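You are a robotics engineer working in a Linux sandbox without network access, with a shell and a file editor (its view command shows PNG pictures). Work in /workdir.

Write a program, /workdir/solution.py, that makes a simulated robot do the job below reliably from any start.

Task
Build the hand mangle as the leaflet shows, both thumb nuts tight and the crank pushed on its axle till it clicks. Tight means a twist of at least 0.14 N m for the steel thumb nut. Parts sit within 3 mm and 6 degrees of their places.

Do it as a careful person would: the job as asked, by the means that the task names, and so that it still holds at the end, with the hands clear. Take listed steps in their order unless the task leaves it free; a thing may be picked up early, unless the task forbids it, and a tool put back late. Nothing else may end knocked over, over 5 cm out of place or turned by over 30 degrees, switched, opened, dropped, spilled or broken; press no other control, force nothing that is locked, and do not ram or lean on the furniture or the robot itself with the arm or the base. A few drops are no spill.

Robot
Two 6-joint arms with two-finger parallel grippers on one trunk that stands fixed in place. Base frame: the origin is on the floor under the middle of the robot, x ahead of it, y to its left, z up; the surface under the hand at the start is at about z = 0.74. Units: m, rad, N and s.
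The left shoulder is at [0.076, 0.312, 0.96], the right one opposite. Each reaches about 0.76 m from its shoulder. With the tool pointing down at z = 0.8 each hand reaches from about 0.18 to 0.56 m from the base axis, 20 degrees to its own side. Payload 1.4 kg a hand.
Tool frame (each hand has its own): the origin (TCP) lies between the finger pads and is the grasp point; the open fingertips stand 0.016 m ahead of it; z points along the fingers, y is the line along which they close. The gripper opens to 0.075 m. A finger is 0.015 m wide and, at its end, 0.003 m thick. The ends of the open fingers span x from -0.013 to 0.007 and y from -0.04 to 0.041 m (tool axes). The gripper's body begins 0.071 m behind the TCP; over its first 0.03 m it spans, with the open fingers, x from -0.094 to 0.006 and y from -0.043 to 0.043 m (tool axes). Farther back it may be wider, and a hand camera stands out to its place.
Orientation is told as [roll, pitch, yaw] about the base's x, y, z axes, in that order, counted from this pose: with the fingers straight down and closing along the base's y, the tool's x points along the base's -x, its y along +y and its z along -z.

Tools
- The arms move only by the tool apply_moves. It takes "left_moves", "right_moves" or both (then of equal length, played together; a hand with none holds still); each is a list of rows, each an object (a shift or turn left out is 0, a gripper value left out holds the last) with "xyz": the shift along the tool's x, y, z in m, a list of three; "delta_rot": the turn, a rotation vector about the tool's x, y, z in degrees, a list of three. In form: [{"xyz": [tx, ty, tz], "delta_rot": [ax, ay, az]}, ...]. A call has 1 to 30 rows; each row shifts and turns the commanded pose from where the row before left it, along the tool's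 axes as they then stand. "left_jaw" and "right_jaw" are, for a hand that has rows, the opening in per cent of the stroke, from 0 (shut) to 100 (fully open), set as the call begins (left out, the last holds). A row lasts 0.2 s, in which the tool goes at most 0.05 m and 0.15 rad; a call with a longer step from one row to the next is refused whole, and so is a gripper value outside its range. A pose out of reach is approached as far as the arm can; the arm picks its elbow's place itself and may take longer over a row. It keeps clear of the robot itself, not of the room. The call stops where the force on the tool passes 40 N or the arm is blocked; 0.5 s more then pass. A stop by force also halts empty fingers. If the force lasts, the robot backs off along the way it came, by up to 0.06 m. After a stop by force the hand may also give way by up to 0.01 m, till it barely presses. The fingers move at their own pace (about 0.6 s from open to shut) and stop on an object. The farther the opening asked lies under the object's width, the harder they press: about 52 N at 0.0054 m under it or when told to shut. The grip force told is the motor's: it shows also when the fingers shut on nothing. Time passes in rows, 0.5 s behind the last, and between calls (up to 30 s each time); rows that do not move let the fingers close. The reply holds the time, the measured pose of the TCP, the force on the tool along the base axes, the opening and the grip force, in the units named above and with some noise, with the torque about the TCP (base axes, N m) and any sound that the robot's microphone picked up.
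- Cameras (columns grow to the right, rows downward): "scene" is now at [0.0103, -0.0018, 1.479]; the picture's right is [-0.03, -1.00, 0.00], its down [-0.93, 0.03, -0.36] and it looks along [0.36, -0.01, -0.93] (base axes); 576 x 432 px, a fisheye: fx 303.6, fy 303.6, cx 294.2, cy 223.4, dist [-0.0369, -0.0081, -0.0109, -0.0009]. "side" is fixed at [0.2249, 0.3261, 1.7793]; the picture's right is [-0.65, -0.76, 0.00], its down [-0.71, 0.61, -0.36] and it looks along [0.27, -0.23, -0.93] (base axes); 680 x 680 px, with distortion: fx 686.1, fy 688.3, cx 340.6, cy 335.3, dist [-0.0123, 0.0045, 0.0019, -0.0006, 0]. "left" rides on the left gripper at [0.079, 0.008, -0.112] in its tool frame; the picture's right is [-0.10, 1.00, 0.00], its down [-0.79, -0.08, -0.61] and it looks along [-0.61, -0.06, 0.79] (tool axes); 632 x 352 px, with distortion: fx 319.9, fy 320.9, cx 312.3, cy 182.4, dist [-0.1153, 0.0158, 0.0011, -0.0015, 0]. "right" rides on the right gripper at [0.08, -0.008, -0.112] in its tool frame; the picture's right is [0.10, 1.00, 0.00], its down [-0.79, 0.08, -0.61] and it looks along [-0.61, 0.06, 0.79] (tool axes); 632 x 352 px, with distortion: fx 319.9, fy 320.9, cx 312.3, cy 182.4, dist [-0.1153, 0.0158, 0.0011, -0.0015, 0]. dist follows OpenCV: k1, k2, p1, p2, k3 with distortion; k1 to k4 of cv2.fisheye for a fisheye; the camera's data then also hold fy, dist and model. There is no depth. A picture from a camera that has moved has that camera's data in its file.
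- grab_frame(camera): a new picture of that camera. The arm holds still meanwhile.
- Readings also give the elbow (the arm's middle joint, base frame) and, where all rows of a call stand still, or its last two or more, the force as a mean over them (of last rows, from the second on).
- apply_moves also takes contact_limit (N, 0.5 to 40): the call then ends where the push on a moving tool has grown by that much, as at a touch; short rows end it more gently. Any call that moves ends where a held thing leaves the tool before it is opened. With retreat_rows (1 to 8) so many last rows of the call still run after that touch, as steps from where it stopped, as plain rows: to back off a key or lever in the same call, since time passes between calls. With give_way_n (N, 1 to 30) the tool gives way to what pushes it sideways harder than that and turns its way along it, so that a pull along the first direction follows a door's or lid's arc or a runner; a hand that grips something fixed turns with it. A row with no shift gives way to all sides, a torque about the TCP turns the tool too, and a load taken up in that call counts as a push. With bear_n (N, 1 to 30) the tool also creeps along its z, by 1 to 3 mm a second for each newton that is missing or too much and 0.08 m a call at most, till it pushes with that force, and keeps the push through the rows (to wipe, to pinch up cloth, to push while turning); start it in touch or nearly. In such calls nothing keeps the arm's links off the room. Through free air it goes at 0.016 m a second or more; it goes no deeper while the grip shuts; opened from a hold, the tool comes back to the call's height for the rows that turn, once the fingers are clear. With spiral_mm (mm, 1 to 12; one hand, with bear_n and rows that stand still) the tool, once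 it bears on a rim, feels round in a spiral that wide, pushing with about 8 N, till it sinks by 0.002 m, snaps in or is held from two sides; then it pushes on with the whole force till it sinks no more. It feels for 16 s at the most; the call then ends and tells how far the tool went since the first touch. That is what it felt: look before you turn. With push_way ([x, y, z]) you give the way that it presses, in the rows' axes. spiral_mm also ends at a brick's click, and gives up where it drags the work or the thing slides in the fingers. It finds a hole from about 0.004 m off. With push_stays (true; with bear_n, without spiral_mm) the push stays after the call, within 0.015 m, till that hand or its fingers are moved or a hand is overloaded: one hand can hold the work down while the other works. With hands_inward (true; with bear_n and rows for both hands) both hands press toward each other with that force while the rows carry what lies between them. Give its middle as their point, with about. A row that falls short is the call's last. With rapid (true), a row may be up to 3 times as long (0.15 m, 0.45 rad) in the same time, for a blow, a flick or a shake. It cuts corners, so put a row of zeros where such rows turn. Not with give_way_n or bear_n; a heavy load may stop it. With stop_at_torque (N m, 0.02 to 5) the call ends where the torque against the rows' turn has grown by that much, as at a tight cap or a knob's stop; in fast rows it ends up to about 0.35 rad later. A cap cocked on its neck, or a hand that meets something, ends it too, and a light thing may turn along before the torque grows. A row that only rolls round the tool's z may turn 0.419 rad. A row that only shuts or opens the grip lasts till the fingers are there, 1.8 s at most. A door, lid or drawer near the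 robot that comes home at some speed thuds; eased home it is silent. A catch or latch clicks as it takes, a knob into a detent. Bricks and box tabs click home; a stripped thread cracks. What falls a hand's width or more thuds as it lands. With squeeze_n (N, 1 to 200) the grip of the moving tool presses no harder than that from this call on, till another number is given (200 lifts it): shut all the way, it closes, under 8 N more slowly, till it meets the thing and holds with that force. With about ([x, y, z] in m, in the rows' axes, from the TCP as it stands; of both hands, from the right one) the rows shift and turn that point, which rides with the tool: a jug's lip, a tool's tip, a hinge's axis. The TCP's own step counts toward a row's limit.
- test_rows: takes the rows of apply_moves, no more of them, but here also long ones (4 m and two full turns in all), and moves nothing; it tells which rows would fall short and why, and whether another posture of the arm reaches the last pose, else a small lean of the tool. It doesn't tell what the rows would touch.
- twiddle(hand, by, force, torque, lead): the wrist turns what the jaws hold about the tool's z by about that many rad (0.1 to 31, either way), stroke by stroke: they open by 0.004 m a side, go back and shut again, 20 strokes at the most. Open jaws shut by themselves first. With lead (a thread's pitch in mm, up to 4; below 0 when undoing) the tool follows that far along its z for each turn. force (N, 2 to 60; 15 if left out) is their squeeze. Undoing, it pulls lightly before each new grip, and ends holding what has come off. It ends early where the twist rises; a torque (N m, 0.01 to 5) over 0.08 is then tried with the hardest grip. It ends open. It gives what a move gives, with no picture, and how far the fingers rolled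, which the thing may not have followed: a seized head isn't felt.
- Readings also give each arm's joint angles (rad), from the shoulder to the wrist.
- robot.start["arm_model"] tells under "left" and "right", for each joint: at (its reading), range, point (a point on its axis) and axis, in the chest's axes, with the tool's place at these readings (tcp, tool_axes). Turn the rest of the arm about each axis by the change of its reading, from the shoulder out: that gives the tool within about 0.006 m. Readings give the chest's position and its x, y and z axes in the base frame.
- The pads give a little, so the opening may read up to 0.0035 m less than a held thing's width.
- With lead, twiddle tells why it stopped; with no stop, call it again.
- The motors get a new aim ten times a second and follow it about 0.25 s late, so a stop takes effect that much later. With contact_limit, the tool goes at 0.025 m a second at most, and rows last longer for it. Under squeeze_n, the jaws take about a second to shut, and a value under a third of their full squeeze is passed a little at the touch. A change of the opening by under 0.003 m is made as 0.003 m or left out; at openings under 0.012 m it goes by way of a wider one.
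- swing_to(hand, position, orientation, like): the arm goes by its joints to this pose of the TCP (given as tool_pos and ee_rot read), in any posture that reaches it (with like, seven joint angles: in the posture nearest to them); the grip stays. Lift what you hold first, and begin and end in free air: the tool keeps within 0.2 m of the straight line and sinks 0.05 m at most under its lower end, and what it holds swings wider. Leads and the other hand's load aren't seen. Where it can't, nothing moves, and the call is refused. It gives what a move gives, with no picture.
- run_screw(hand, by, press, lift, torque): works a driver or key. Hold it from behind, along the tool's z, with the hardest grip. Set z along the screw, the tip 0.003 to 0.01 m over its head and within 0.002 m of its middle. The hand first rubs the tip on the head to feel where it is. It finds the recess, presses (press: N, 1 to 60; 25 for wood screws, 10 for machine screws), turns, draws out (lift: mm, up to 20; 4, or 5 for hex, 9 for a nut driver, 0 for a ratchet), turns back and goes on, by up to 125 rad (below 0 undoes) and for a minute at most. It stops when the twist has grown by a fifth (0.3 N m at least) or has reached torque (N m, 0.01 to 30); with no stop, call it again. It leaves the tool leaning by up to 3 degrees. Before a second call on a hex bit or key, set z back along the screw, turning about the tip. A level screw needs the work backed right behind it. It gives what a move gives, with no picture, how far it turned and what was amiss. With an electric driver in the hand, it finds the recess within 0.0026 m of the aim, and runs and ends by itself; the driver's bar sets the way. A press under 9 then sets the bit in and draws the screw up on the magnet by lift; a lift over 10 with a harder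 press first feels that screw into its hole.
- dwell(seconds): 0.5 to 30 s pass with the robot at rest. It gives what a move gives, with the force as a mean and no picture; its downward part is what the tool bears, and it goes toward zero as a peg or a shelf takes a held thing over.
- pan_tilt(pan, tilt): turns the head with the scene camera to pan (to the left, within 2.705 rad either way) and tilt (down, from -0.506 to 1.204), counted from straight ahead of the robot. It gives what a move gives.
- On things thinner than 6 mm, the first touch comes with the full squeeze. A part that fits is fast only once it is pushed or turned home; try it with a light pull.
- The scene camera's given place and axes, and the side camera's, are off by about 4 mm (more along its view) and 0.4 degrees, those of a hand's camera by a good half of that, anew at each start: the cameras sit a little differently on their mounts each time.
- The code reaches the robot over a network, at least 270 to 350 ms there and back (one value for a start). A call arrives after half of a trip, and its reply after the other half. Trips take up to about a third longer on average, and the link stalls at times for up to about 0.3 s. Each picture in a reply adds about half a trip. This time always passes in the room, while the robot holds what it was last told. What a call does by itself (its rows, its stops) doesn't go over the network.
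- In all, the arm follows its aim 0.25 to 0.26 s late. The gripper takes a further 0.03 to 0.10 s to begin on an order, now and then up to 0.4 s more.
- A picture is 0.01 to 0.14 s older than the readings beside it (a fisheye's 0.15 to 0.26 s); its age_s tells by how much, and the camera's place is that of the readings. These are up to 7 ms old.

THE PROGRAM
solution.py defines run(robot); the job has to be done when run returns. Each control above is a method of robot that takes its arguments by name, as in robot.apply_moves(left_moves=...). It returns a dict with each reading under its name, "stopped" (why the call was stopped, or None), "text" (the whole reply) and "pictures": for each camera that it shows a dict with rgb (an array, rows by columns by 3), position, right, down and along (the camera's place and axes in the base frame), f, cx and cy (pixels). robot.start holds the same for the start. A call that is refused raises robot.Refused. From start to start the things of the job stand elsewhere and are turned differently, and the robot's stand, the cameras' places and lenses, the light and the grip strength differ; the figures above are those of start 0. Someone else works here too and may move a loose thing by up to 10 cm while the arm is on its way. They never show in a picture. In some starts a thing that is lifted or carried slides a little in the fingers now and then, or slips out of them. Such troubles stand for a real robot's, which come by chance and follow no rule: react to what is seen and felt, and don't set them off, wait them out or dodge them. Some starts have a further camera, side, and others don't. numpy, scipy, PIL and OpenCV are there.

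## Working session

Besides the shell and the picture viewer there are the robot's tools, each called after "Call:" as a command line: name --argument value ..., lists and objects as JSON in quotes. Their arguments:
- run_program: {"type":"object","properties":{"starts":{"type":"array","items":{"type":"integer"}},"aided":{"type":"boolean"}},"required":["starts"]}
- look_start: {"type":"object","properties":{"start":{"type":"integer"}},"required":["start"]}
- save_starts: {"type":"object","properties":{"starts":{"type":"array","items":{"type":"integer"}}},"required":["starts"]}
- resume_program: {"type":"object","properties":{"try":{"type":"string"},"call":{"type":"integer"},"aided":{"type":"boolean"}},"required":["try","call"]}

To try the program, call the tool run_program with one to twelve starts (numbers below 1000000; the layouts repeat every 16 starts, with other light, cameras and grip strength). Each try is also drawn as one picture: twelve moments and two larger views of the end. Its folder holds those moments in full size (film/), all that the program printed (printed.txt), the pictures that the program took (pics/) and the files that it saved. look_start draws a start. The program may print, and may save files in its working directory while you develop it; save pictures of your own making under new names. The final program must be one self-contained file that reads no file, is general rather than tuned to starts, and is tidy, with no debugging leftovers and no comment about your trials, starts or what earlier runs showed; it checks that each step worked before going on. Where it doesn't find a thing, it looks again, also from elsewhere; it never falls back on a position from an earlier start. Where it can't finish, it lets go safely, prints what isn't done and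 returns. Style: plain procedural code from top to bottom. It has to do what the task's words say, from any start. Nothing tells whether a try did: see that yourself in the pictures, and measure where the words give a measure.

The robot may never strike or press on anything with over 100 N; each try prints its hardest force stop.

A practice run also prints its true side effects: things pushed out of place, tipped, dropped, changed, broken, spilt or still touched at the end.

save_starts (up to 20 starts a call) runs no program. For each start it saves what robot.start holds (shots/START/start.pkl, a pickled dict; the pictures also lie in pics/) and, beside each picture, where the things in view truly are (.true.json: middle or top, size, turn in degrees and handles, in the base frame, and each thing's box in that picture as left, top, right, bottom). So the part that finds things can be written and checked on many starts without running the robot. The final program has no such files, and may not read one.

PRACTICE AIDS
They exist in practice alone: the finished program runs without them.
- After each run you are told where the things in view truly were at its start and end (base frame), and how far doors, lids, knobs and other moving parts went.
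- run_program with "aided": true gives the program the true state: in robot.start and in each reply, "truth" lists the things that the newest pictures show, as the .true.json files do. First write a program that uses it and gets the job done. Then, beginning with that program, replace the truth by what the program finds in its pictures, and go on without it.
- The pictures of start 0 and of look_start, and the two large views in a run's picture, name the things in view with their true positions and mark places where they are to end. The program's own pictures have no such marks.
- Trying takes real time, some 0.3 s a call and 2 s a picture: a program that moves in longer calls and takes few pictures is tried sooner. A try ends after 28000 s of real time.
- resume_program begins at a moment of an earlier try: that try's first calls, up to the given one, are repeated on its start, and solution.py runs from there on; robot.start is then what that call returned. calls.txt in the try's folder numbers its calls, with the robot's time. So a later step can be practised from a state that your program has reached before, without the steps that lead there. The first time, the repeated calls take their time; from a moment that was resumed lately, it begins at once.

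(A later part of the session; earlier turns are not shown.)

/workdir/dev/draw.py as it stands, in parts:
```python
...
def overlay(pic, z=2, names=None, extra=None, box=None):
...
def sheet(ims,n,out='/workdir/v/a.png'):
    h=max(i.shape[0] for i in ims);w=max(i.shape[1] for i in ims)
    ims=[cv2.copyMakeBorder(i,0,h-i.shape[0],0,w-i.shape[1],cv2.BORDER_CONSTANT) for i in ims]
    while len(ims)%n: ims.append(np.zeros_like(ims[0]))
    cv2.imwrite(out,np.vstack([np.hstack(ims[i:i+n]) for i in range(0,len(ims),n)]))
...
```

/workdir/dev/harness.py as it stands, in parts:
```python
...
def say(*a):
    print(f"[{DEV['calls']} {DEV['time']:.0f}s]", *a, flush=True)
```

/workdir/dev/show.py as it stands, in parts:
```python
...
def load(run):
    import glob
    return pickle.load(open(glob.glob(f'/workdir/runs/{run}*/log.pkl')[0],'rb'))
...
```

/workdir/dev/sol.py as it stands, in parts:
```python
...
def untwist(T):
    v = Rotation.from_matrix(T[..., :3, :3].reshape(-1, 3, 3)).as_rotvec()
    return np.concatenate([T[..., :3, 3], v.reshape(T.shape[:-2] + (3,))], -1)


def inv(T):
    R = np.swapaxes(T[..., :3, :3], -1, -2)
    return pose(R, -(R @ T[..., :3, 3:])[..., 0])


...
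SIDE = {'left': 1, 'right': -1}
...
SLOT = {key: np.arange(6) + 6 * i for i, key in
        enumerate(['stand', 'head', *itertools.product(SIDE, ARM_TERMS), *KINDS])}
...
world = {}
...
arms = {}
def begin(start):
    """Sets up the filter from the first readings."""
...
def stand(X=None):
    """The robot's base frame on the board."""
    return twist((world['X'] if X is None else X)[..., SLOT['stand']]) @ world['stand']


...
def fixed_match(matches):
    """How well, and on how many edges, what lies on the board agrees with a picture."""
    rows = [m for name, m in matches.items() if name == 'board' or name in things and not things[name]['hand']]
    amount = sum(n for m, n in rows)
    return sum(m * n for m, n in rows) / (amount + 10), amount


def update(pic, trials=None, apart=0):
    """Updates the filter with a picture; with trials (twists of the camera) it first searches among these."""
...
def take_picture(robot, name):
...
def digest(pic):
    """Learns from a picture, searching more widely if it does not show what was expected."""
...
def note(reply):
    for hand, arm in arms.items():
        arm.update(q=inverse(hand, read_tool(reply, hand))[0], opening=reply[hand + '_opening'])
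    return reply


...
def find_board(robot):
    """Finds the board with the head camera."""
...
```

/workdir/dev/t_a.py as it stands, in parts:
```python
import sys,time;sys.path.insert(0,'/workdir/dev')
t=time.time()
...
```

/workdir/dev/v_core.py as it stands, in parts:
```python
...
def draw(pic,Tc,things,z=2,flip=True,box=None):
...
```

Call:
run_program --starts '[1,2,3,4,5,6,8,9,10,11]' --aided true

```text
start 1: the program ran to its end; ended at 57 s after 27 calls; force stops 0; side effects: none; picture: runs/007_start1/film.png
truly, at the start (base frame, m): drip pan middle [0.595, -0.365, 0.76], turned 0.0 degrees; side frame middle [0.65, 0.165, 0.798], turned 0.0 degrees; lower bearing middle [0.333, 0.089, 0.756], turned 104.0 degrees; upper bearing middle [0.524, 0.193, 0.765], turned 47.0 degrees; rubber buffer middle [0.428, -0.345, 0.759], turned 119.0 degrees; side frame middle [0.575, 0.165, 0.798], turned 0.0 degrees; lower bearing middle [0.484, 0.047, 0.76], turned -165.0 degrees; upper bearing middle [0.347, -0.155, 0.765], turned -168.0 degrees; rubber buffer middle [0.654, -0.435, 0.748], turned 138.0 degrees; lower roller middle [0.53, 0.311, 0.768], turned -90.0 degrees; upper roller middle [0.519, 0.247, 0.768], turned -90.0 degrees; pressure bar middle [0.405, -0.04, 0.766], turned -90.0 degrees; feed apron middle [0.592, -0.233, 0.779], turned 163.0 degrees; steel thumb nut middle [0.466, -0.399, 0.759], turned -27.0 degrees; steel thumb nut middle [0.428, -0.19, 0.759], turned -26.0 degrees; mangle crank middle [0.458, -0.27, 0.763], turned -90.0 degrees
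truly, at the end (base frame, m): drip pan middle [0.595, -0.365, 0.76], turned 0.0 degrees; side frame middle [0.65, 0.165, 0.798], turned 0.0 degrees; lower bearing middle [0.333, 0.089, 0.756], turned 104.0 degrees; upper bearing middle [0.524, 0.193, 0.765], turned 47.0 degrees; rubber buffer middle [0.428, -0.345, 0.759], turned 119.0 degrees; side frame middle [0.575, 0.165, 0.798], turned 0.0 degrees; lower bearing middle [0.484, 0.047, 0.76], turned -165.0 degrees; upper bearing middle [0.347, -0.155, 0.765], turned -168.0 degrees; rubber buffer middle [0.654, -0.435, 0.748], turned 138.0 degrees; lower roller middle [0.53, 0.311, 0.768], turned -90.0 degrees; upper roller middle [0.519, 0.247, 0.768], turned -90.0 degrees; pressure bar middle [0.405, -0.04, 0.766], turned -90.0 degrees; feed apron middle [0.592, -0.233, 0.779], turned 163.0 degrees; steel thumb nut middle [0.466, -0.399, 0.759], turned -27.0 degrees; steel thumb nut middle [0.428, -0.19, 0.759], turned -26.0 degrees; mangle crank middle [0.458, -0.27, 0.763], turned -90.0 degrees
[4 7s] True [592.4 -25.5 751.3  -0.   -0.    8.1]
[6 13s] left -60 120 0.74 997 True [ -1.5 -20.6  18.7  11.6 -11.6  -6.8]
[8 18s] left -60 290 0.76 788 True [  0.7 -22.9  21.  -11.7  11.9   7.5]
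[10 20s] left -200 270 0.67 975 True [ -4.7  24.1 -11.2   7.2  12.6  -7.2]
[12 24s] left -185 70 0.77 1111 True [ -3.8 -19.4  21.3   8.2   8.   -2.8]
[15 33s] right -60 -130 0.79 1018 True [ -4.5 -19.1  16.1  15.8 -12.8  -8.8]
[17 37s] right -185 -110 0.80 816 True [ -3.1 -17.   -2.8  -9.3  10.   -8.5]
[19 40s] right -180 -320 0.76 399 True [  2.2  23.6 -11.3  12.5   7.8   5.6]
[21 43s] right 10 -310 0.68 289 True [ -4.7 -25.3  18.9 -15.4 -11.7  -9.8]
[21 43s] [592.1 -27.9 751.9  -0.    0.    4.4]
[23 46s] right -245 -200 0.74 210
[26 55s] left -245 150 0.76 363
[27 57s] resync [-0.2  0.   0.4 -0.4 -0.  -0.2]

start 2: the program ran to its end; ended at 63 s after 27 calls; force stops 0; side effects: none; picture: runs/007_start2/film.png
truly, at the start (base frame, m): drip pan middle [0.689, -0.38, 0.76], turned -26.0 degrees; side frame middle [0.65, 0.165, 0.798], turned 0.0 degrees; lower bearing middle [0.334, 0.143, 0.755], turned -99.0 degrees; upper bearing middle [0.329, -0.043, 0.758], turned 8.0 degrees; rubber buffer middle [0.477, 0.081, 0.759], turned -118.0 degrees; side frame middle [0.575, 0.165, 0.798], turned 0.0 degrees; lower bearing middle [0.355, 0.223, 0.76], turned -58.0 degrees; upper bearing middle [0.332, -0.092, 0.759], turned 53.0 degrees; rubber buffer middle [0.536, -0.414, 0.759], turned -135.0 degrees; lower roller middle [0.53, 0.311, 0.768], turned -90.0 degrees; upper roller middle [0.519, 0.247, 0.768], turned -90.0 degrees; pressure bar middle [0.405, -0.04, 0.766], turned -90.0 degrees; feed apron middle [0.595, -0.285, 0.779], turned 0.0 degrees; steel thumb nut middle [0.405, -0.342, 0.759], turned 61.0 degrees; steel thumb nut middle [0.328, -0.31, 0.752], turned 94.0 degrees; mangle crank middle [0.458, -0.27, 0.763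], turned -90.0 degrees
truly, at the end (base frame, m): drip pan middle [0.689, -0.38, 0.76], turned -26.0 degrees; side frame middle [0.65, 0.165, 0.798], turned 0.0 degrees; lower bearing middle [0.334, 0.143, 0.755], turned -99.0 degrees; upper bearing middle [0.329, -0.043, 0.758], turned 8.0 degrees; rubber buffer middle [0.477, 0.081, 0.759], turned -118.0 degrees; side frame middle [0.575, 0.165, 0.798], turned 0.0 degrees; lower bearing middle [0.355, 0.223, 0.76], turned -58.0 degrees; upper bearing middle [0.332, -0.092, 0.759], turned 53.0 degrees; rubber buffer middle [0.536, -0.414, 0.759], turned -135.0 degrees; lower roller middle [0.53, 0.311, 0.768], turned -90.0 degrees; upper roller middle [0.519, 0.247, 0.768], turned -90.0 degrees; pressure bar middle [0.405, -0.04, 0.766], turned -90.0 degrees; feed apron middle [0.595, -0.285, 0.779], turned 0.0 degrees; steel thumb nut middle [0.405, -0.342, 0.759], turned 61.0 degrees; steel thumb nut middle [0.328, -0.31, 0.752], turned 94.0 degrees; mangle crank middle [0.458, -0.27, 0.763], turned -90.0 degrees
[4 7s] True [604.  -27.9 751.4  -0.   -0.    0.6]
[6 14s] left -60 120 0.76 990 True [  2.1 -20.6  16.5  14.4  -7.3  -6.6]
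[8 18s] left -60 290 0.80 763 True [  0.7 -29.5  30.2 -15.4  11.6  -9.2]
[10 21s] left -200 270 0.70 937 True [-3.4 19.8 -3.2  1.2  6.1  9.3]
[12 24s] left -185 70 0.78 1105 True [  0.9 -19.1  20.5   4.1  -8.   -1.7]
[15 34s] right -60 -130 0.47 1049 False [ -3.5 -14.8   7.5  20.5 -13.9  -6.6]
[17 38s] right -185 -110 0.41 812 False [ -1.5  29.5 -16.   13.4  -8.4  -4.7]
[19 42s] right -180 -320 0.44 395 False [  3.7  23.3 -13.4  14.3  13.9   8.6]
[21 46s] right 10 -310 0.32 290 False [ -5.4 -18.4  11.3 -14.8   6.6 -11.6]
[21 46s] [600.  -25.2 751.1  -0.    0.    3.6]
[23 51s] right -245 -200 0.35 192
[26 61s] left -245 150 0.75 367
[27 62s] resync [-0.6 -0.5  2.1 -3.3 -1.1 -0.5]

start 3: the program ran to its end; ended at 59 s after 27 calls; force stops 0; side effects: none; picture: runs/007_start3/film.png
truly, at the start (base frame, m): drip pan middle [0.511, -0.351, 0.76], turned 99.0 degrees; side frame middle [0.6, 0.215, 0.798], turned 0.0 degrees; lower bearing middle [0.485, 0.204, 0.76], turned 82.0 degrees; upper bearing middle [0.422, 0.239, 0.765], turned -62.0 degrees; rubber buffer middle [0.296, 0.078, 0.759], turned 68.0 degrees; side frame middle [0.525, 0.215, 0.798], turned 0.0 degrees; lower bearing middle [0.312, 0.323, 0.76], turned -64.0 degrees; upper bearing middle [0.438, 0.067, 0.765], turned -130.0 degrees; rubber buffer middle [0.266, -0.149, 0.748], turned 68.0 degrees; lower roller middle [0.48, 0.361, 0.768], turned -90.0 degrees; upper roller middle [0.469, 0.297, 0.768], turned -90.0 degrees; pressure bar middle [0.355, 0.01, 0.766], turned -90.0 degrees; feed apron middle [0.642, -0.292, 0.779], turned 41.0 degrees; steel thumb nut middle [0.391, -0.349, 0.759], turned 50.0 degrees; steel thumb nut middle [0.47, -0.156, 0.759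], turned -5.0 degrees; mangle crank middle [0.408, -0.22, 0.763], turned -90.0 degrees
truly, at the end (base frame, m): drip pan middle [0.511, -0.351, 0.76], turned 99.0 degrees; side frame middle [0.6, 0.215, 0.798], turned 0.0 degrees; lower bearing middle [0.485, 0.204, 0.76], turned 82.0 degrees; upper bearing middle [0.422, 0.239, 0.765], turned -62.0 degrees; rubber buffer middle [0.296, 0.078, 0.759], turned 68.0 degrees; side frame middle [0.525, 0.215, 0.798], turned 0.0 degrees; lower bearing middle [0.312, 0.323, 0.76], turned -64.0 degrees; upper bearing middle [0.438, 0.067, 0.765], turned -130.0 degrees; lower roller middle [0.48, 0.361, 0.768], turned -90.0 degrees; upper roller middle [0.469, 0.297, 0.768], turned -90.0 degrees; pressure bar middle [0.355, 0.01, 0.766], turned -90.0 degrees; feed apron middle [0.642, -0.292, 0.779], turned 41.0 degrees; steel thumb nut middle [0.391, -0.349, 0.759], turned 50.0 degrees; steel thumb nut middle [0.47, -0.156, 0.759], turned -5.0 degrees; mangle crank middle [0.408, -0.22, 0.763], turned -90.0 degrees; brown work board middle [0.47, 0.01, 0.751], turned -90.0 degrees
[4 7s] True [550.3  24.  748.9  -0.   -0.    1.7]
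[6 13s] left -60 120 0.79 989 True [  1.1 -22.4  20.6   9.6  -4.   -9.7]
[8 18s] left -60 290 0.42 742 True [  0.3  27.5 -10.5  10.5  -3.5 -15.2]
[10 21s] left -200 270 0.69 910 True [-10.8  18.5 -12.   14.1  -7.4 -13.3]
[12 24s] left -185 70 0.78 1086 True [ -4.6 -16.6  18.   13.8  -7.8  -7.1]
[15 34s] right -60 -130 0.75 1103 True [  0.9 -21.1  -7.4  10.2  -4.5  -6. ]
[17 38s] right -185 -110 0.76 826 True [ -2.9 -15.4 -13.6  -6.4   8.5  14.4]
[19 41s] right -180 -320 0.41 505 True [ 3.2 14.  -8.2  9.1 -0.2  3. ]
[21 44s] right 10 -310 0.75 331 True [ -4.9 -24.2  27.1 -20.    9.7   9. ]
[21 44s] [550.   22.7 749.8  -0.    0.    1.1]
[23 48s] right -245 -200 0.76 184
[26 58s] left -245 150 0.73 397
[27 59s] resync [ 0.6 -0.9  2.8 -4.5  0.5 -1.2]

start 4: the program ran to its end; ended at 64 s after 27 calls; force stops 0; side effects: none; picture: runs/007_start4/film.png
truly, at the start (base frame, m): drip pan middle [0.631, -0.392, 0.76], turned -172.0 degrees; side frame middle [0.6, 0.165, 0.798], turned 0.0 degrees; lower bearing middle [0.284, 0.057, 0.755], turned 144.0 degrees; upper bearing middle [0.313, 0.237, 0.765], turned 82.0 degrees; rubber buffer middle [0.428, -0.126, 0.759], turned 101.0 degrees; side frame middle [0.525, 0.165, 0.798], turned 0.0 degrees; lower bearing middle [0.426, 0.042, 0.76], turned 31.0 degrees; upper bearing middle [0.445, 0.198, 0.765], turned -170.0 degrees; rubber buffer middle [0.43, -0.429, 0.748], turned -16.0 degrees; lower roller middle [0.48, 0.311, 0.768], turned -90.0 degrees; upper roller middle [0.469, 0.247, 0.768], turned -90.0 degrees; pressure bar middle [0.355, -0.04, 0.766], turned -90.0 degrees; feed apron middle [0.624, -0.266, 0.779], turned 89.0 degrees; steel thumb nut middle [0.492, -0.188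, 0.759], turned 94.0 degrees; steel thumb nut middle [0.297, -0.197, 0.759], turned 129.0 degrees; mangle crank middle [0.408, -0.27, 0.763], turned -90.0 degrees
truly, at the end (base frame, m): drip pan middle [0.631, -0.392, 0.76], turned -172.0 degrees; side frame middle [0.6, 0.165, 0.798], turned 0.0 degrees; lower bearing middle [0.284, 0.057, 0.755], turned 144.0 degrees; upper bearing middle [0.313, 0.237, 0.765], turned 82.0 degrees; rubber buffer middle [0.428, -0.126, 0.759], turned 101.0 degrees; side frame middle [0.525, 0.165, 0.798], turned 0.0 degrees; lower bearing middle [0.426, 0.042, 0.76], turned 31.0 degrees; upper bearing middle [0.445, 0.198, 0.765], turned -170.0 degrees; rubber buffer middle [0.43, -0.429, 0.748], turned -16.0 degrees; lower roller middle [0.48, 0.311, 0.768], turned -90.0 degrees; upper roller middle [0.469, 0.247, 0.768], turned -90.0 degrees; pressure bar middle [0.355, -0.04, 0.766], turned -90.0 degrees; feed apron middle [0.624, -0.266, 0.779], turned 89.0 degrees; steel thumb nut middle [0.492, -0.188, 0.759], turned 94.0 degrees; steel thumb nut middle [0.297, -0.197, 0.759], turned 129.0 degrees; mangle crank middle [0.408, -0.27, 0.763], turned -90.0 degrees
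[4 7s] True [544.1 -33.3 749.3   0.   -0.    0.5]
[6 14s] left -60 120 0.75 1022 False [ -3.9 -12.6 -11.3  13.2 -11.6  -5.9]
[8 18s] left -60 290 0.79 807 False [  1.7 -18.5  19.  -14.4  -8.4   7.2]
[10 22s] left -200 270 0.71 989 False [ -7.1  19.3 -14.5  16.8  -7.3  -7.1]
[12 26s] left -185 70 0.80 1059 False [ -3.8 -13.9  13.1  16.8   6.3  -6. ]
[15 37s] right -60 -130 0.72 1081 False [ -2.5 -18.9  17.3  11.4 -11.6  -8.2]
[17 41s] right -185 -110 0.74 803 True [-6.2 19.3 -8.1 11.  -8.   3.1]
[19 46s] right -180 -320 0.70 323 True [  3.9  21.1 -12.8  10.9  13.2  -4. ]
[21 49s] right 10 -310 0.70 288 True [ -5.5 -18.5  12.8  -8.2   7.4  -6.7]
[21 49s] [544.4 -32.2 750.5  -0.    0.   -1.8]
[23 52s] right -245 -200 0.78 206
[26 62s] left -245 150 0.76 307
[27 64s] resync [ 0.6  1.7  0.9 -5.2  0.4 -1.2]

start 5: the program ran to its end; ended at 62 s after 27 calls; force stops 0; side effects: none; picture: runs/007_start5/film.png
truly, at the start (base frame, m): drip pan middle [0.607, -0.343, 0.76], turned 1.0 degrees; side frame middle [0.6, 0.215, 0.798], turned 0.0 degrees; lower bearing middle [0.393, 0.151, 0.76], turned 9.0 degrees; upper bearing middle [0.368, 0.224, 0.765], turned -7.0 degrees; rubber buffer middle [0.275, -0.304, 0.748], turned 91.0 degrees; side frame middle [0.525, 0.215, 0.798], turned 0.0 degrees; lower bearing middle [0.297, 0.051, 0.76], turned 176.0 degrees; upper bearing middle [0.27, 0.237, 0.754], turned 26.0 degrees; rubber buffer middle [0.377, -0.302, 0.759], turned 47.0 degrees; lower roller middle [0.48, 0.361, 0.768], turned -90.0 degrees; upper roller middle [0.469, 0.297, 0.768], turned -90.0 degrees; pressure bar middle [0.355, 0.01, 0.766], turned -90.0 degrees; feed apron middle [0.545, -0.235, 0.779], turned 0.0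 degrees; steel thumb nut middle [0.284, -0.104, 0.751], turned -155.0 degrees; steel thumb nut middle [0.279, -0.167, 0.752], turned -88.0 degrees; mangle crank middle [0.408, -0.22, 0.763], turned -90.0 degrees
truly, at the end (base frame, m): drip pan middle [0.607, -0.343, 0.76], turned 1.0 degrees; side frame middle [0.6, 0.215, 0.798], turned 0.0 degrees; lower bearing middle [0.393, 0.151, 0.76], turned 9.0 degrees; upper bearing middle [0.368, 0.224, 0.765], turned -7.0 degrees; rubber buffer middle [0.275, -0.304, 0.748], turned 91.0 degrees; side frame middle [0.525, 0.215, 0.798], turned 0.0 degrees; lower bearing middle [0.297, 0.051, 0.76], turned 176.0 degrees; upper bearing middle [0.27, 0.237, 0.754], turned 26.0 degrees; lower roller middle [0.48, 0.361, 0.768], turned -90.0 degrees; upper roller middle [0.469, 0.297, 0.768], turned -90.0 degrees; pressure bar middle [0.355, 0.01, 0.766], turned -90.0 degrees; feed apron middle [0.545, -0.235, 0.779], turned 0.0 degrees; steel thumb nut middle [0.284, -0.104, 0.751], turned -155.0 degrees; steel thumb nut middle [0.279, -0.167, 0.752], turned -88.0 degrees; mangle crank middle [0.408, -0.22, 0.763], turned -90.0 degrees; brown work board middle [0.47, 0.01, 0.751], turned -90.0 degrees
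[4 7s] True [537.7  29.6 749.9   0.    0.   10.9]
[6 14s] left -60 120 0.39 996 True [ -4.3  -9.6   8.8   8.9 -14.6 -12.9]
[8 18s] left -60 290 0.28 722 True [  4.6  24.2 -14.4  11.2  15.3  -7.3]
[10 22s] left -200 270 0.32 947 True [-1.7  4.3 -9.4 16.3 11.2 10.8]
[12 26s] left -185 70 0.36 1107 True [ -4.1 -19.1  20.   14.8  -0.3  -0.9]
[15 35s] right -60 -130 0.48 920 True [ -2.4  -6.9 -21.4  12.5 -14.9 -11.3]
[17 39s] right -185 -110 0.48 758 True [ -5.1 -15.9 -11.8  -8.1   7.3   6.9]
[19 43s] right -180 -320 0.37 494 True [  4.1  27.4 -13.7  10.6  11.8 -10.9]
[21 46s] right 10 -310 0.55 324 True [ -8.9 -20.6  20.4 -10.2   7.4  -7.5]
[21 46s] [536.3  21.3 750.5  -0.   -0.   12.4]
[23 50s] right -245 -200 0.50 206
[26 60s] left -245 150 0.48 350
[27 62s] resync [ 1.6 -0.6  7.5 -2.3  1.8  1.4]

start 6: the program ran to its end; ended at 60 s after 27 calls; force stops 0; side effects: none; picture: runs/007_start6/film.png
truly, at the start (base frame, m): drip pan middle [0.642, -0.454, 0.76], turned -147.0 degrees; side frame middle [0.65, 0.115, 0.798], turned 0.0 degrees; lower bearing middle [0.473, -0.173, 0.76], turned -164.0 degrees; upper bearing middle [0.507, 0.137, 0.765], turned -89.0 degrees; rubber buffer middle [0.333, -0.316, 0.748], turned 129.0 degrees; side frame middle [0.575, 0.115, 0.798], turned 0.0 degrees; lower bearing middle [0.347, -0.033, 0.76], turned -88.0 degrees; upper bearing middle [0.464, -0.043, 0.765], turned 18.0 degrees; rubber buffer middle [0.517, -0.384, 0.759], turned -29.0 degrees; lower roller middle [0.53, 0.261, 0.768], turned -90.0 degrees; upper roller middle [0.519, 0.197, 0.768], turned -90.0 degrees; pressure bar middle [0.405, -0.09, 0.766], turned -90.0 degrees; feed apron middle [0.587, -0.29, 0.779], turned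 -9.0 degrees; steel thumb nut middle [0.407, -0.48, 0.752], turned 180.0 degrees; steel thumb nut middle [0.456, -0.451, 0.759], turned 175.0 degrees; mangle crank middle [0.458, -0.32, 0.763], turned -90.0 degrees
truly, at the end (base frame, m): drip pan middle [0.642, -0.454, 0.76], turned -147.0 degrees; side frame middle [0.65, 0.115, 0.798], turned 0.0 degrees; lower bearing middle [0.473, -0.173, 0.76], turned -164.0 degrees; upper bearing middle [0.507, 0.137, 0.765], turned -89.0 degrees; rubber buffer middle [0.333, -0.316, 0.748], turned 129.0 degrees; side frame middle [0.575, 0.115, 0.798], turned 0.0 degrees; lower bearing middle [0.347, -0.033, 0.76], turned -88.0 degrees; upper bearing middle [0.464, -0.043, 0.765], turned 18.0 degrees; rubber buffer middle [0.517, -0.384, 0.759], turned -29.0 degrees; lower roller middle [0.53, 0.261, 0.768], turned -90.0 degrees; upper roller middle [0.519, 0.197, 0.768], turned -90.0 degrees; pressure bar middle [0.405, -0.09, 0.766], turned -90.0 degrees; feed apron middle [0.587, -0.29, 0.779], turned -9.0 degrees; steel thumb nut middle [0.407, -0.48, 0.752], turned 180.0 degrees; steel thumb nut middle [0.456, -0.451, 0.759], turned 175.0 degrees; mangle crank middle [0.458, -0.32, 0.763], turned -90.0 degrees
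[4 7s] True [603.7 -81.5 750.   -0.    0.   -1.9]
[6 14s] left -60 120 0.75 1053 True [ -5.2 -17.1   6.9  19.6 -12.1 -11.5]
[8 18s] left -60 290 0.80 870 True [  0.1 -28.   23.2 -14.5   8.  -15.9]
[10 21s] left -200 270 0.67 940 True [ -9.1  21.2 -11.3  15.9  -7.9 -10.3]
[12 25s] left -185 70 0.77 1079 True [ -6.  -22.3  15.6  13.7   0.8 -10.2]
[15 35s] right -60 -130 0.78 1089 True [ -0.7 -19.8   5.7  13.6  -8.9  -8. ]
[17 39s] right -185 -110 0.75 815 True [-5.7 21.9 -7.1 -8.6 -4.8  8.7]
[19 42s] right -180 -320 0.67 262 True [ -1.2 -16.4  12.6 -10.5   6.3  -7.4]
[21 45s] right 10 -310 0.72 264 True [ -3.2 -24.8  20.4 -17.2  -8.3  -9.8]
[21 45s] [603.6 -79.1 750.6  -0.    0.   -0.5]
[23 48s] right -245 -200 0.75 333
[26 58s] left -245 150 0.75 291
[27 60s] resync [-0.3  0.9 -0.6 -0.2 -0.  -0.3]

start 8: the program ran to its end; ended at 61 s after 27 calls; force stops 0; side effects: none; picture: runs/007_start8/film.png
truly, at the start (base frame, m): drip pan middle [0.556, -0.294, 0.76], turned -158.0 degrees; side frame middle [0.65, 0.265, 0.798], turned 0.0 degrees; lower bearing middle [0.348, 0.099, 0.76], turned 134.0 degrees; upper bearing middle [0.406, 0.241, 0.765], turned -85.0 degrees; rubber buffer middle [0.455, -0.025, 0.759], turned 176.0 degrees; side frame middle [0.575, 0.265, 0.798], turned 0.0 degrees; lower bearing middle [0.325, 0.222, 0.749], turned 100.0 degrees; upper bearing middle [0.332, 0.332, 0.759], turned -124.0 degrees; rubber buffer middle [0.352, -0.211, 0.759], turned -77.0 degrees; lower roller middle [0.53, 0.411, 0.768], turned -90.0 degrees; upper roller middle [0.519, 0.347, 0.768], turned -90.0 degrees; pressure bar middle [0.405, 0.06, 0.766], turned -90.0 degrees; feed apron middle [0.624, -0.125, 0.779], turned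 -23.0 degrees; steel thumb nut middle [0.329, 0.008, 0.748], turned -70.0 degrees; steel thumb nut middle [0.415, -0.274, 0.759], turned -76.0 degrees; mangle crank middle [0.458, -0.17, 0.763], turned -90.0 degrees
truly, at the end (base frame, m): drip pan middle [0.556, -0.294, 0.76], turned -158.0 degrees; side frame middle [0.65, 0.265, 0.798], turned 0.0 degrees; lower bearing middle [0.348, 0.099, 0.76], turned 134.0 degrees; upper bearing middle [0.406, 0.241, 0.765], turned -85.0 degrees; rubber buffer middle [0.455, -0.025, 0.759], turned 176.0 degrees; side frame middle [0.575, 0.265, 0.798], turned 0.0 degrees; lower bearing middle [0.325, 0.222, 0.749], turned 100.0 degrees; upper bearing middle [0.332, 0.332, 0.759], turned -124.0 degrees; rubber buffer middle [0.352, -0.211, 0.759], turned -77.0 degrees; lower roller middle [0.53, 0.411, 0.768], turned -90.0 degrees; upper roller middle [0.519, 0.347, 0.768], turned -90.0 degrees; pressure bar middle [0.405, 0.06, 0.766], turned -90.0 degrees; feed apron middle [0.624, -0.125, 0.779], turned -23.0 degrees; steel thumb nut middle [0.329, 0.008, 0.748], turned -70.0 degrees; steel thumb nut middle [0.415, -0.274, 0.759], turned -76.0 degrees; mangle crank middle [0.458, -0.17, 0.763], turned -90.0 degrees
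[4 7s] True [600.8  70.6 749.    0.   -0.    2.9]
[6 13s] left -60 120 0.43 1042 False [ -0.7 -17.8   9.9  22.1 -10.9  -5.2]
[8 18s] left -60 290 0.63 733 True [  2.3 -22.1  20.2 -13.2  10.5  -8.7]
[10 22s] left -200 270 0.40 791 True [  6.9  23.3 -16.3  19.5  13.4   9.6]
[12 25s] left -185 70 0.49 977 True [ -3.9  17.4 -10.9  13.9  -7.6   0. ]
[15 36s] right -60 -130 0.82 878 True [ -5.4 -16.1  16.6   9.8 -12.7  -8.2]
[17 40s] right -185 -110 0.79 743 True [ -5.8  25.8  -0.2  -3.3 -11.8 -12.6]
[19 43s] right -180 -320 0.78 643 True [ 1.  21.8 -6.7  8.4 10.3  5.9]
[21 46s] right 10 -310 0.73 378 True [  7.8 -25.   21.7 -14.2  -9.   -7.9]
[21 46s] [595.7  71.6 749.    0.    0.    7.5]
[23 50s] right -245 -200 0.74 231
[26 59s] left -245 150 0.60 435
[27 61s] resync [ 1.3  0.3  0.2 -1.6  1.9  1.4]

start 9: the program ran to its end; ended at 65 s after 27 calls; force stops 0; side effects: none; picture: runs/007_start9/film.png
truly, at the start (base frame, m): drip pan middle [0.514, -0.315, 0.76], turned -4.0 degrees; side frame middle [0.6, 0.215, 0.798], turned 0.0 degrees; lower bearing middle [0.31, 0.305, 0.76], turned -108.0 degrees; upper bearing middle [0.286, 0.18, 0.759], turned -90.0 degrees; rubber buffer middle [0.429, 0.055, 0.759], turned 114.0 degrees; side frame middle [0.525, 0.215, 0.798], turned 0.0 degrees; lower bearing middle [0.484, 0.209, 0.76], turned -121.0 degrees; upper bearing middle [0.296, 0.255, 0.765], turned -160.0 degrees; rubber buffer middle [0.279, -0.097, 0.748], turned -115.0 degrees; lower roller middle [0.48, 0.361, 0.768], turned -90.0 degrees; upper roller middle [0.469, 0.297, 0.768], turned -90.0 degrees; pressure bar middle [0.355, 0.01, 0.766], turned -90.0 degrees; feed apron middle [0.545, -0.235, 0.779], turned 0.0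 degrees; steel thumb nut middle [0.433, -0.081, 0.759], turned -38.0 degrees; steel thumb nut middle [0.279, -0.352, 0.748], turned 99.0 degrees; mangle crank middle [0.408, -0.22, 0.763], turned -90.0 degrees
truly, at the end (base frame, m): drip pan middle [0.514, -0.315, 0.76], turned -4.0 degrees; side frame middle [0.6, 0.215, 0.798], turned 0.0 degrees; lower bearing middle [0.31, 0.305, 0.76], turned -108.0 degrees; upper bearing middle [0.286, 0.18, 0.759], turned -90.0 degrees; rubber buffer middle [0.429, 0.055, 0.759], turned 114.0 degrees; side frame middle [0.525, 0.215, 0.798], turned 0.0 degrees; lower bearing middle [0.484, 0.209, 0.76], turned -121.0 degrees; upper bearing middle [0.296, 0.255, 0.765], turned -160.0 degrees; rubber buffer middle [0.279, -0.097, 0.748], turned -115.0 degrees; lower roller middle [0.48, 0.361, 0.768], turned -90.0 degrees; upper roller middle [0.469, 0.297, 0.768], turned -90.0 degrees; pressure bar middle [0.355, 0.01, 0.766], turned -90.0 degrees; feed apron middle [0.545, -0.235, 0.779], turned 0.0 degrees; steel thumb nut middle [0.433, -0.081, 0.759], turned -38.0 degrees; steel thumb nut middle [0.279, -0.352, 0.748], turned 99.0 degrees; mangle crank middle [0.408, -0.22, 0.763], turned -90.0 degrees
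[4 7s] True [543.2  18.1 752.2  -0.    0.   -3.7]
[6 13s] left -60 120 0.66 1042 False [  2.9 -12.2   5.8  12.1 -11.7  -2.3]
[8 18s] left -60 290 0.59 762 False [  2.9  24.2 -13.2  16.6  -6.8 -13.9]
[10 22s] left -200 270 0.56 908 True [ 0.1 18.7 -9.9 13.5 10.2 -3.4]
[12 26s] left -185 70 0.36 1088 True [ -2.3 -17.4  16.1  14.7   9.5  10.7]
[15 36s] right -60 -130 0.77 927 False [ -4.5 -20.6  19.5   9.3 -13.8 -15.8]
[17 40s] right -185 -110 0.54 727 False [  0.7  26.9 -15.7  17.7   9.8  14.4]
[19 44s] right -180 -320 0.44 495 False [  3.7  25.7 -13.1   9.7  10.2  -5.1]
[21 48s] right 10 -310 0.56 305 False [ -7.8 -19.3  10.7  -6.   -9.7  -8.7]
[21 48s] [541.9  16.4 752.   -0.    0.   -6.7]
[23 53s] right -245 -200 0.52 216
[26 63s] left -245 150 0.66 379
[27 64s] resync [ 2.1  0.5  1.7 -6.7 -0.3  0.4]

start 10: the program ran to its end; ended at 61 s after 27 calls; force stops 0; side effects: none; picture: runs/007_start10/film.png
truly, at the start (base frame, m): drip pan middle [0.565, -0.347, 0.76], turned 35.0 degrees; side frame middle [0.6, 0.215, 0.798], turned 0.0 degrees; lower bearing middle [0.435, -0.007, 0.76], turned 6.0 degrees; upper bearing middle [0.301, 0.137, 0.765], turned 3.0 degrees; rubber buffer middle [0.28, -0.071, 0.749], turned 97.0 degrees; side frame middle [0.525, 0.215, 0.798], turned 0.0 degrees; lower bearing middle [0.31, 0.328, 0.76], turned 13.0 degrees; upper bearing middle [0.299, -0.145, 0.765], turned 6.0 degrees; rubber buffer middle [0.275, 0.049, 0.748], turned 142.0 degrees; lower roller middle [0.48, 0.361, 0.768], turned -90.0 degrees; upper roller middle [0.469, 0.297, 0.768], turned -90.0 degrees; pressure bar middle [0.355, 0.01, 0.766], turned -90.0 degrees; feed apron middle [0.545, -0.235, 0.779], turned 0.0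 degrees; steel thumb nut middle [0.282, -0.266, 0.751], turned 52.0 degrees; steel thumb nut middle [0.394, -0.329, 0.759], turned 18.0 degrees; mangle crank middle [0.408, -0.22, 0.763], turned -90.0 degrees
truly, at the end (base frame, m): drip pan middle [0.565, -0.347, 0.76], turned 35.0 degrees; side frame middle [0.6, 0.215, 0.798], turned 0.0 degrees; lower bearing middle [0.435, -0.007, 0.76], turned 6.0 degrees; upper bearing middle [0.301, 0.137, 0.765], turned 3.0 degrees; rubber buffer middle [0.28, -0.071, 0.749], turned 97.0 degrees; side frame middle [0.525, 0.215, 0.798], turned 0.0 degrees; lower bearing middle [0.31, 0.328, 0.76], turned 13.0 degrees; upper bearing middle [0.299, -0.145, 0.765], turned 6.0 degrees; rubber buffer middle [0.275, 0.049, 0.748], turned 142.0 degrees; lower roller middle [0.48, 0.361, 0.768], turned -90.0 degrees; upper roller middle [0.469, 0.297, 0.768], turned -90.0 degrees; pressure bar middle [0.355, 0.01, 0.766], turned -90.0 degrees; feed apron middle [0.545, -0.235, 0.779], turned 0.0 degrees; steel thumb nut middle [0.282, -0.266, 0.751], turned 52.0 degrees; steel thumb nut middle [0.394, -0.329, 0.759], turned 18.0 degrees; mangle crank middle [0.408, -0.22, 0.763], turned -90.0 degrees
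[4 7s] True [547.1  32.2 749.6   0.   -0.   -3.8]
[6 13s] left -60 120 0.72 1053 False [ -5.5 -26.8  31.4   3.4  -4.9  -7.9]
[8 18s] left -60 290 0.76 797 False [  1.7  24.5 -10.1  13.9  -6.9   3.3]
[10 22s] left -200 270 0.67 973 True [ -7.5  20.2 -12.7  14.1  -5.6  -4.2]
[12 26s] left -185 70 0.75 1103 True [ -8.6 -20.6  10.5  19.9   4.7   5.5]
[15 36s] right -60 -130 0.68 905 True [  4.5 -25.3  33.6  -3.5  -6.2  -2.3]
[17 40s] right -185 -110 0.68 783 True [ -6.2  26.9 -22.   21.1   9.7   8. ]
[19 43s] right -180 -320 0.67 551 True [ 6.5 20.4 -5.3  7.  10.3 -9.2]
[21 46s] right 10 -310 0.48 319 True [ -4.3 -27.7  31.3 -20.1  -8.8  -4.1]
[21 46s] [539.5  17.6 750.3   0.    0.   -0.4]
[23 50s] right -245 -200 0.73 220
[26 59s] left -245 150 0.77 340
[27 61s] resync [ 0.5  0.3  0.3 -1.5  1.5 -1.4]

start 11: the program ran to its end; ended at 58 s after 27 calls; force stops 0; side effects: none; picture: runs/007_start11/film.png
truly, at the start (base frame, m): drip pan middle [0.548, -0.405, 0.76], turned -76.0 degrees; side frame middle [0.6, 0.165, 0.798], turned 0.0 degrees; lower bearing middle [0.483, 0.182, 0.76], turned 18.0 degrees; upper bearing middle [0.276, 0.143, 0.758], turned -133.0 degrees; rubber buffer middle [0.404, -0.359, 0.759], turned -2.0 degrees; side frame middle [0.525, 0.165, 0.798], turned 0.0 degrees; lower bearing middle [0.279, 0.007, 0.749], turned 6.0 degrees; upper bearing middle [0.437, 0.002, 0.765], turned -131.0 degrees; rubber buffer middle [0.284, -0.125, 0.748], turned -145.0 degrees; lower roller middle [0.48, 0.311, 0.768], turned -90.0 degrees; upper roller middle [0.469, 0.247, 0.768], turned -90.0 degrees; pressure bar middle [0.355, -0.04, 0.766], turned -90.0 degrees; feed apron middle [0.545, -0.285, 0.779], turned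 0.0 degrees; steel thumb nut middle [0.281, -0.323, 0.751], turned 100.0 degrees; steel thumb nut middle [0.41, -0.151, 0.759], turned 166.0 degrees; mangle crank middle [0.408, -0.27, 0.763], turned -90.0 degrees
truly, at the end (base frame, m): drip pan middle [0.548, -0.405, 0.76], turned -76.0 degrees; side frame middle [0.6, 0.165, 0.798], turned 0.0 degrees; lower bearing middle [0.483, 0.182, 0.76], turned 18.0 degrees; upper bearing middle [0.276, 0.143, 0.758], turned -133.0 degrees; rubber buffer middle [0.404, -0.359, 0.759], turned -2.0 degrees; side frame middle [0.525, 0.165, 0.798], turned 0.0 degrees; lower bearing middle [0.279, 0.007, 0.749], turned 6.0 degrees; upper bearing middle [0.437, 0.002, 0.765], turned -131.0 degrees; rubber buffer middle [0.284, -0.125, 0.748], turned -145.0 degrees; lower roller middle [0.48, 0.311, 0.768], turned -90.0 degrees; upper roller middle [0.469, 0.247, 0.768], turned -90.0 degrees; pressure bar middle [0.355, -0.04, 0.766], turned -90.0 degrees; feed apron middle [0.545, -0.285, 0.779], turned 0.0 degrees; steel thumb nut middle [0.281, -0.323, 0.751], turned 100.0 degrees; steel thumb nut middle [0.41, -0.151, 0.759], turned 166.0 degrees; mangle crank middle [0.408, -0.27, 0.763], turned -90.0 degrees
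[4 7s] True [542.5 -26.1 750.7   0.   -0.   -2.1]
[6 13s] left -60 120 0.69 951 True [ -0.2 -16.3  -8.9  15.6  -8.3  -6.5]
[8 18s] left -60 290 0.72 782 True [ -0.5 -15.1   9.9  -8.8   9.9 -10.2]
[10 20s] left -200 270 0.62 987 True [-11.1  16.2  -9.7  16.6   5.6   3.5]
[12 24s] left -185 70 0.69 1072 True [ -1.3 -21.2  23.9   8.7   4.9  -5. ]
[15 33s] right -60 -130 0.78 1067 True [ -2.6 -16.9  23.8  -1.1 -12.1 -15.4]
[17 38s] right -185 -110 0.75 827 True [ -8.2  24.9 -16.6  10.1   8.7  10.5]
[19 41s] right -180 -320 0.42 379 True [  9.3  14.7 -11.2  12.7  -1.9  -5.7]
[21 44s] right 10 -310 0.55 293 True [ -3.2 -23.9  20.6 -10.1  10.3  12. ]
[21 44s] [544.6 -26.3 752.2  -0.    0.   -1.2]
[23 47s] right -245 -200 0.72 213
[26 56s] left -245 150 0.65 331
[27 58s] resync [ 0.8  0.6  1.5 -4.9  0.9  1. ]
```

```bash
cd /workdir
cat > dev/logs.py <<'EOF'
import pickle,glob,numpy as np,copy
import sol
def read(run,start):
    out=[]
    with open(glob.glob(f'/workdir/runs/{int(run):03d}_start{start}*/log.pkl')[0],'rb') as f:
        while True:
            try: out.append(pickle.load(f))
            except (EOFError,pickle.UnpicklingError): return out
def restore(state):
    for k,v in copy.deepcopy(state).items():
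        d=getattr(sol,k);d.clear();d.update(v)
class Tape:
    """hands recorded pictures to take_picture"""
    def __init__(s,rec=None): s.rec=rec
    def grab_frame(s,camera): return s.rec['reply']
    def pan_tilt(s,**k): return s.last
    def dwell(s,**k): return s.last
def replay(L):
    """re-runs the belief over a survey log; yields each hand picture before it is digested"""
    sol.begin(L[0]['reply']);tape=Tape()
    for rec in L[1:]:
        if rec['kind']=='move':
            sol.note(rec['reply']);tape.last=rec['reply']
            for h,a in rec['aims'].items(): sol.arms[h]['aim']=a
        elif rec['kind']=='picture':
            tape.rec=rec
            if rec['camera']=='scene': sol.find_board(tape)
            else: yield sol.take_picture(tape,rec['camera'])
EOF
sed -i 's/^    print(f"\[{DEV.*$/    print(f"[{DEV['"'"'calls'"'"']} {DEV['"'"'time'"'"']:.0f}s]", *a, file=open("say.txt", "a"))/' dev/harness.py; tail -3 dev/harness.py
cat > dev/t_b.py <<'EOF'
import sys,time;sys.path.insert(0,'/workdir/dev')
from sol import *
import logs,draw
np.set_printoptions(precision=1,suppress=True,linewidth=200)
ims=[]
show=[tuple(map(int,a.split(':'))) for a in sys.argv[1:]]
for s in sorted({s for s,k in show}) or (1,2,3,4,5,6,8,9,10,11):
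    out=[];t=time.time()
    for k,pic in enumerate(logs.replay(logs.read(7,s))):
        digest(pic);out.append('%.2f%s'%(fixed_match(pic['matches'])[0],' ' if arms[pic['hand']]['sighted'] else '*'))
        if (s,k) in show: ims.append(draw.overlay(pic))
    print(s,' '.join(out),'%.1fs'%(time.time()-t),untwist(inv(stand()))[[0,1,2,5]]*1e3,*[np.r_[world['X'][SLOT[h,'zero']][3:],world['X'][SLOT[h,'eye']][:3]]*1e3 for h in SIDE])
if ims: draw.sheet(ims,1)
EOF
python3 dev/t_b.py 5:0 2:4 8:0
```

```text
def say(*a):
    print(f"[{DEV['calls']} {DEV['time']:.0f}s]", *a, file=open("say.txt", "a"))
2 0.76  0.80  0.70  0.78  0.47* 0.41* 0.44* 0.32* 0.35* 0.75  7.5s [600.1 -25.2 751.3   3.6] [  1.6  49.6 -15.5   1.1   3.    0.2] [ 42.7 -30.4 -16.6  -0.8   1.5   1.3]
5 0.39  0.28  0.32  0.36  0.48  0.48  0.37  0.55  0.50  0.48  6.2s [542.   34.3 750.2   5. ] [-18.3  34.4 -37.6   1.1   1.8   0.6] [-10.4  37.7  11.5   1.    0.6   1.3]
8 0.43* 0.63  0.40  0.49  0.82  0.79  0.78  0.73  0.74  0.60  6.3s [595.3  72.4 749.7   8.7] [53.2 42.8 -8.3 -0.9  0.1 -0.5] [ 42.8 -30.5 -46.1  -1.2  -1.    0.4]
```

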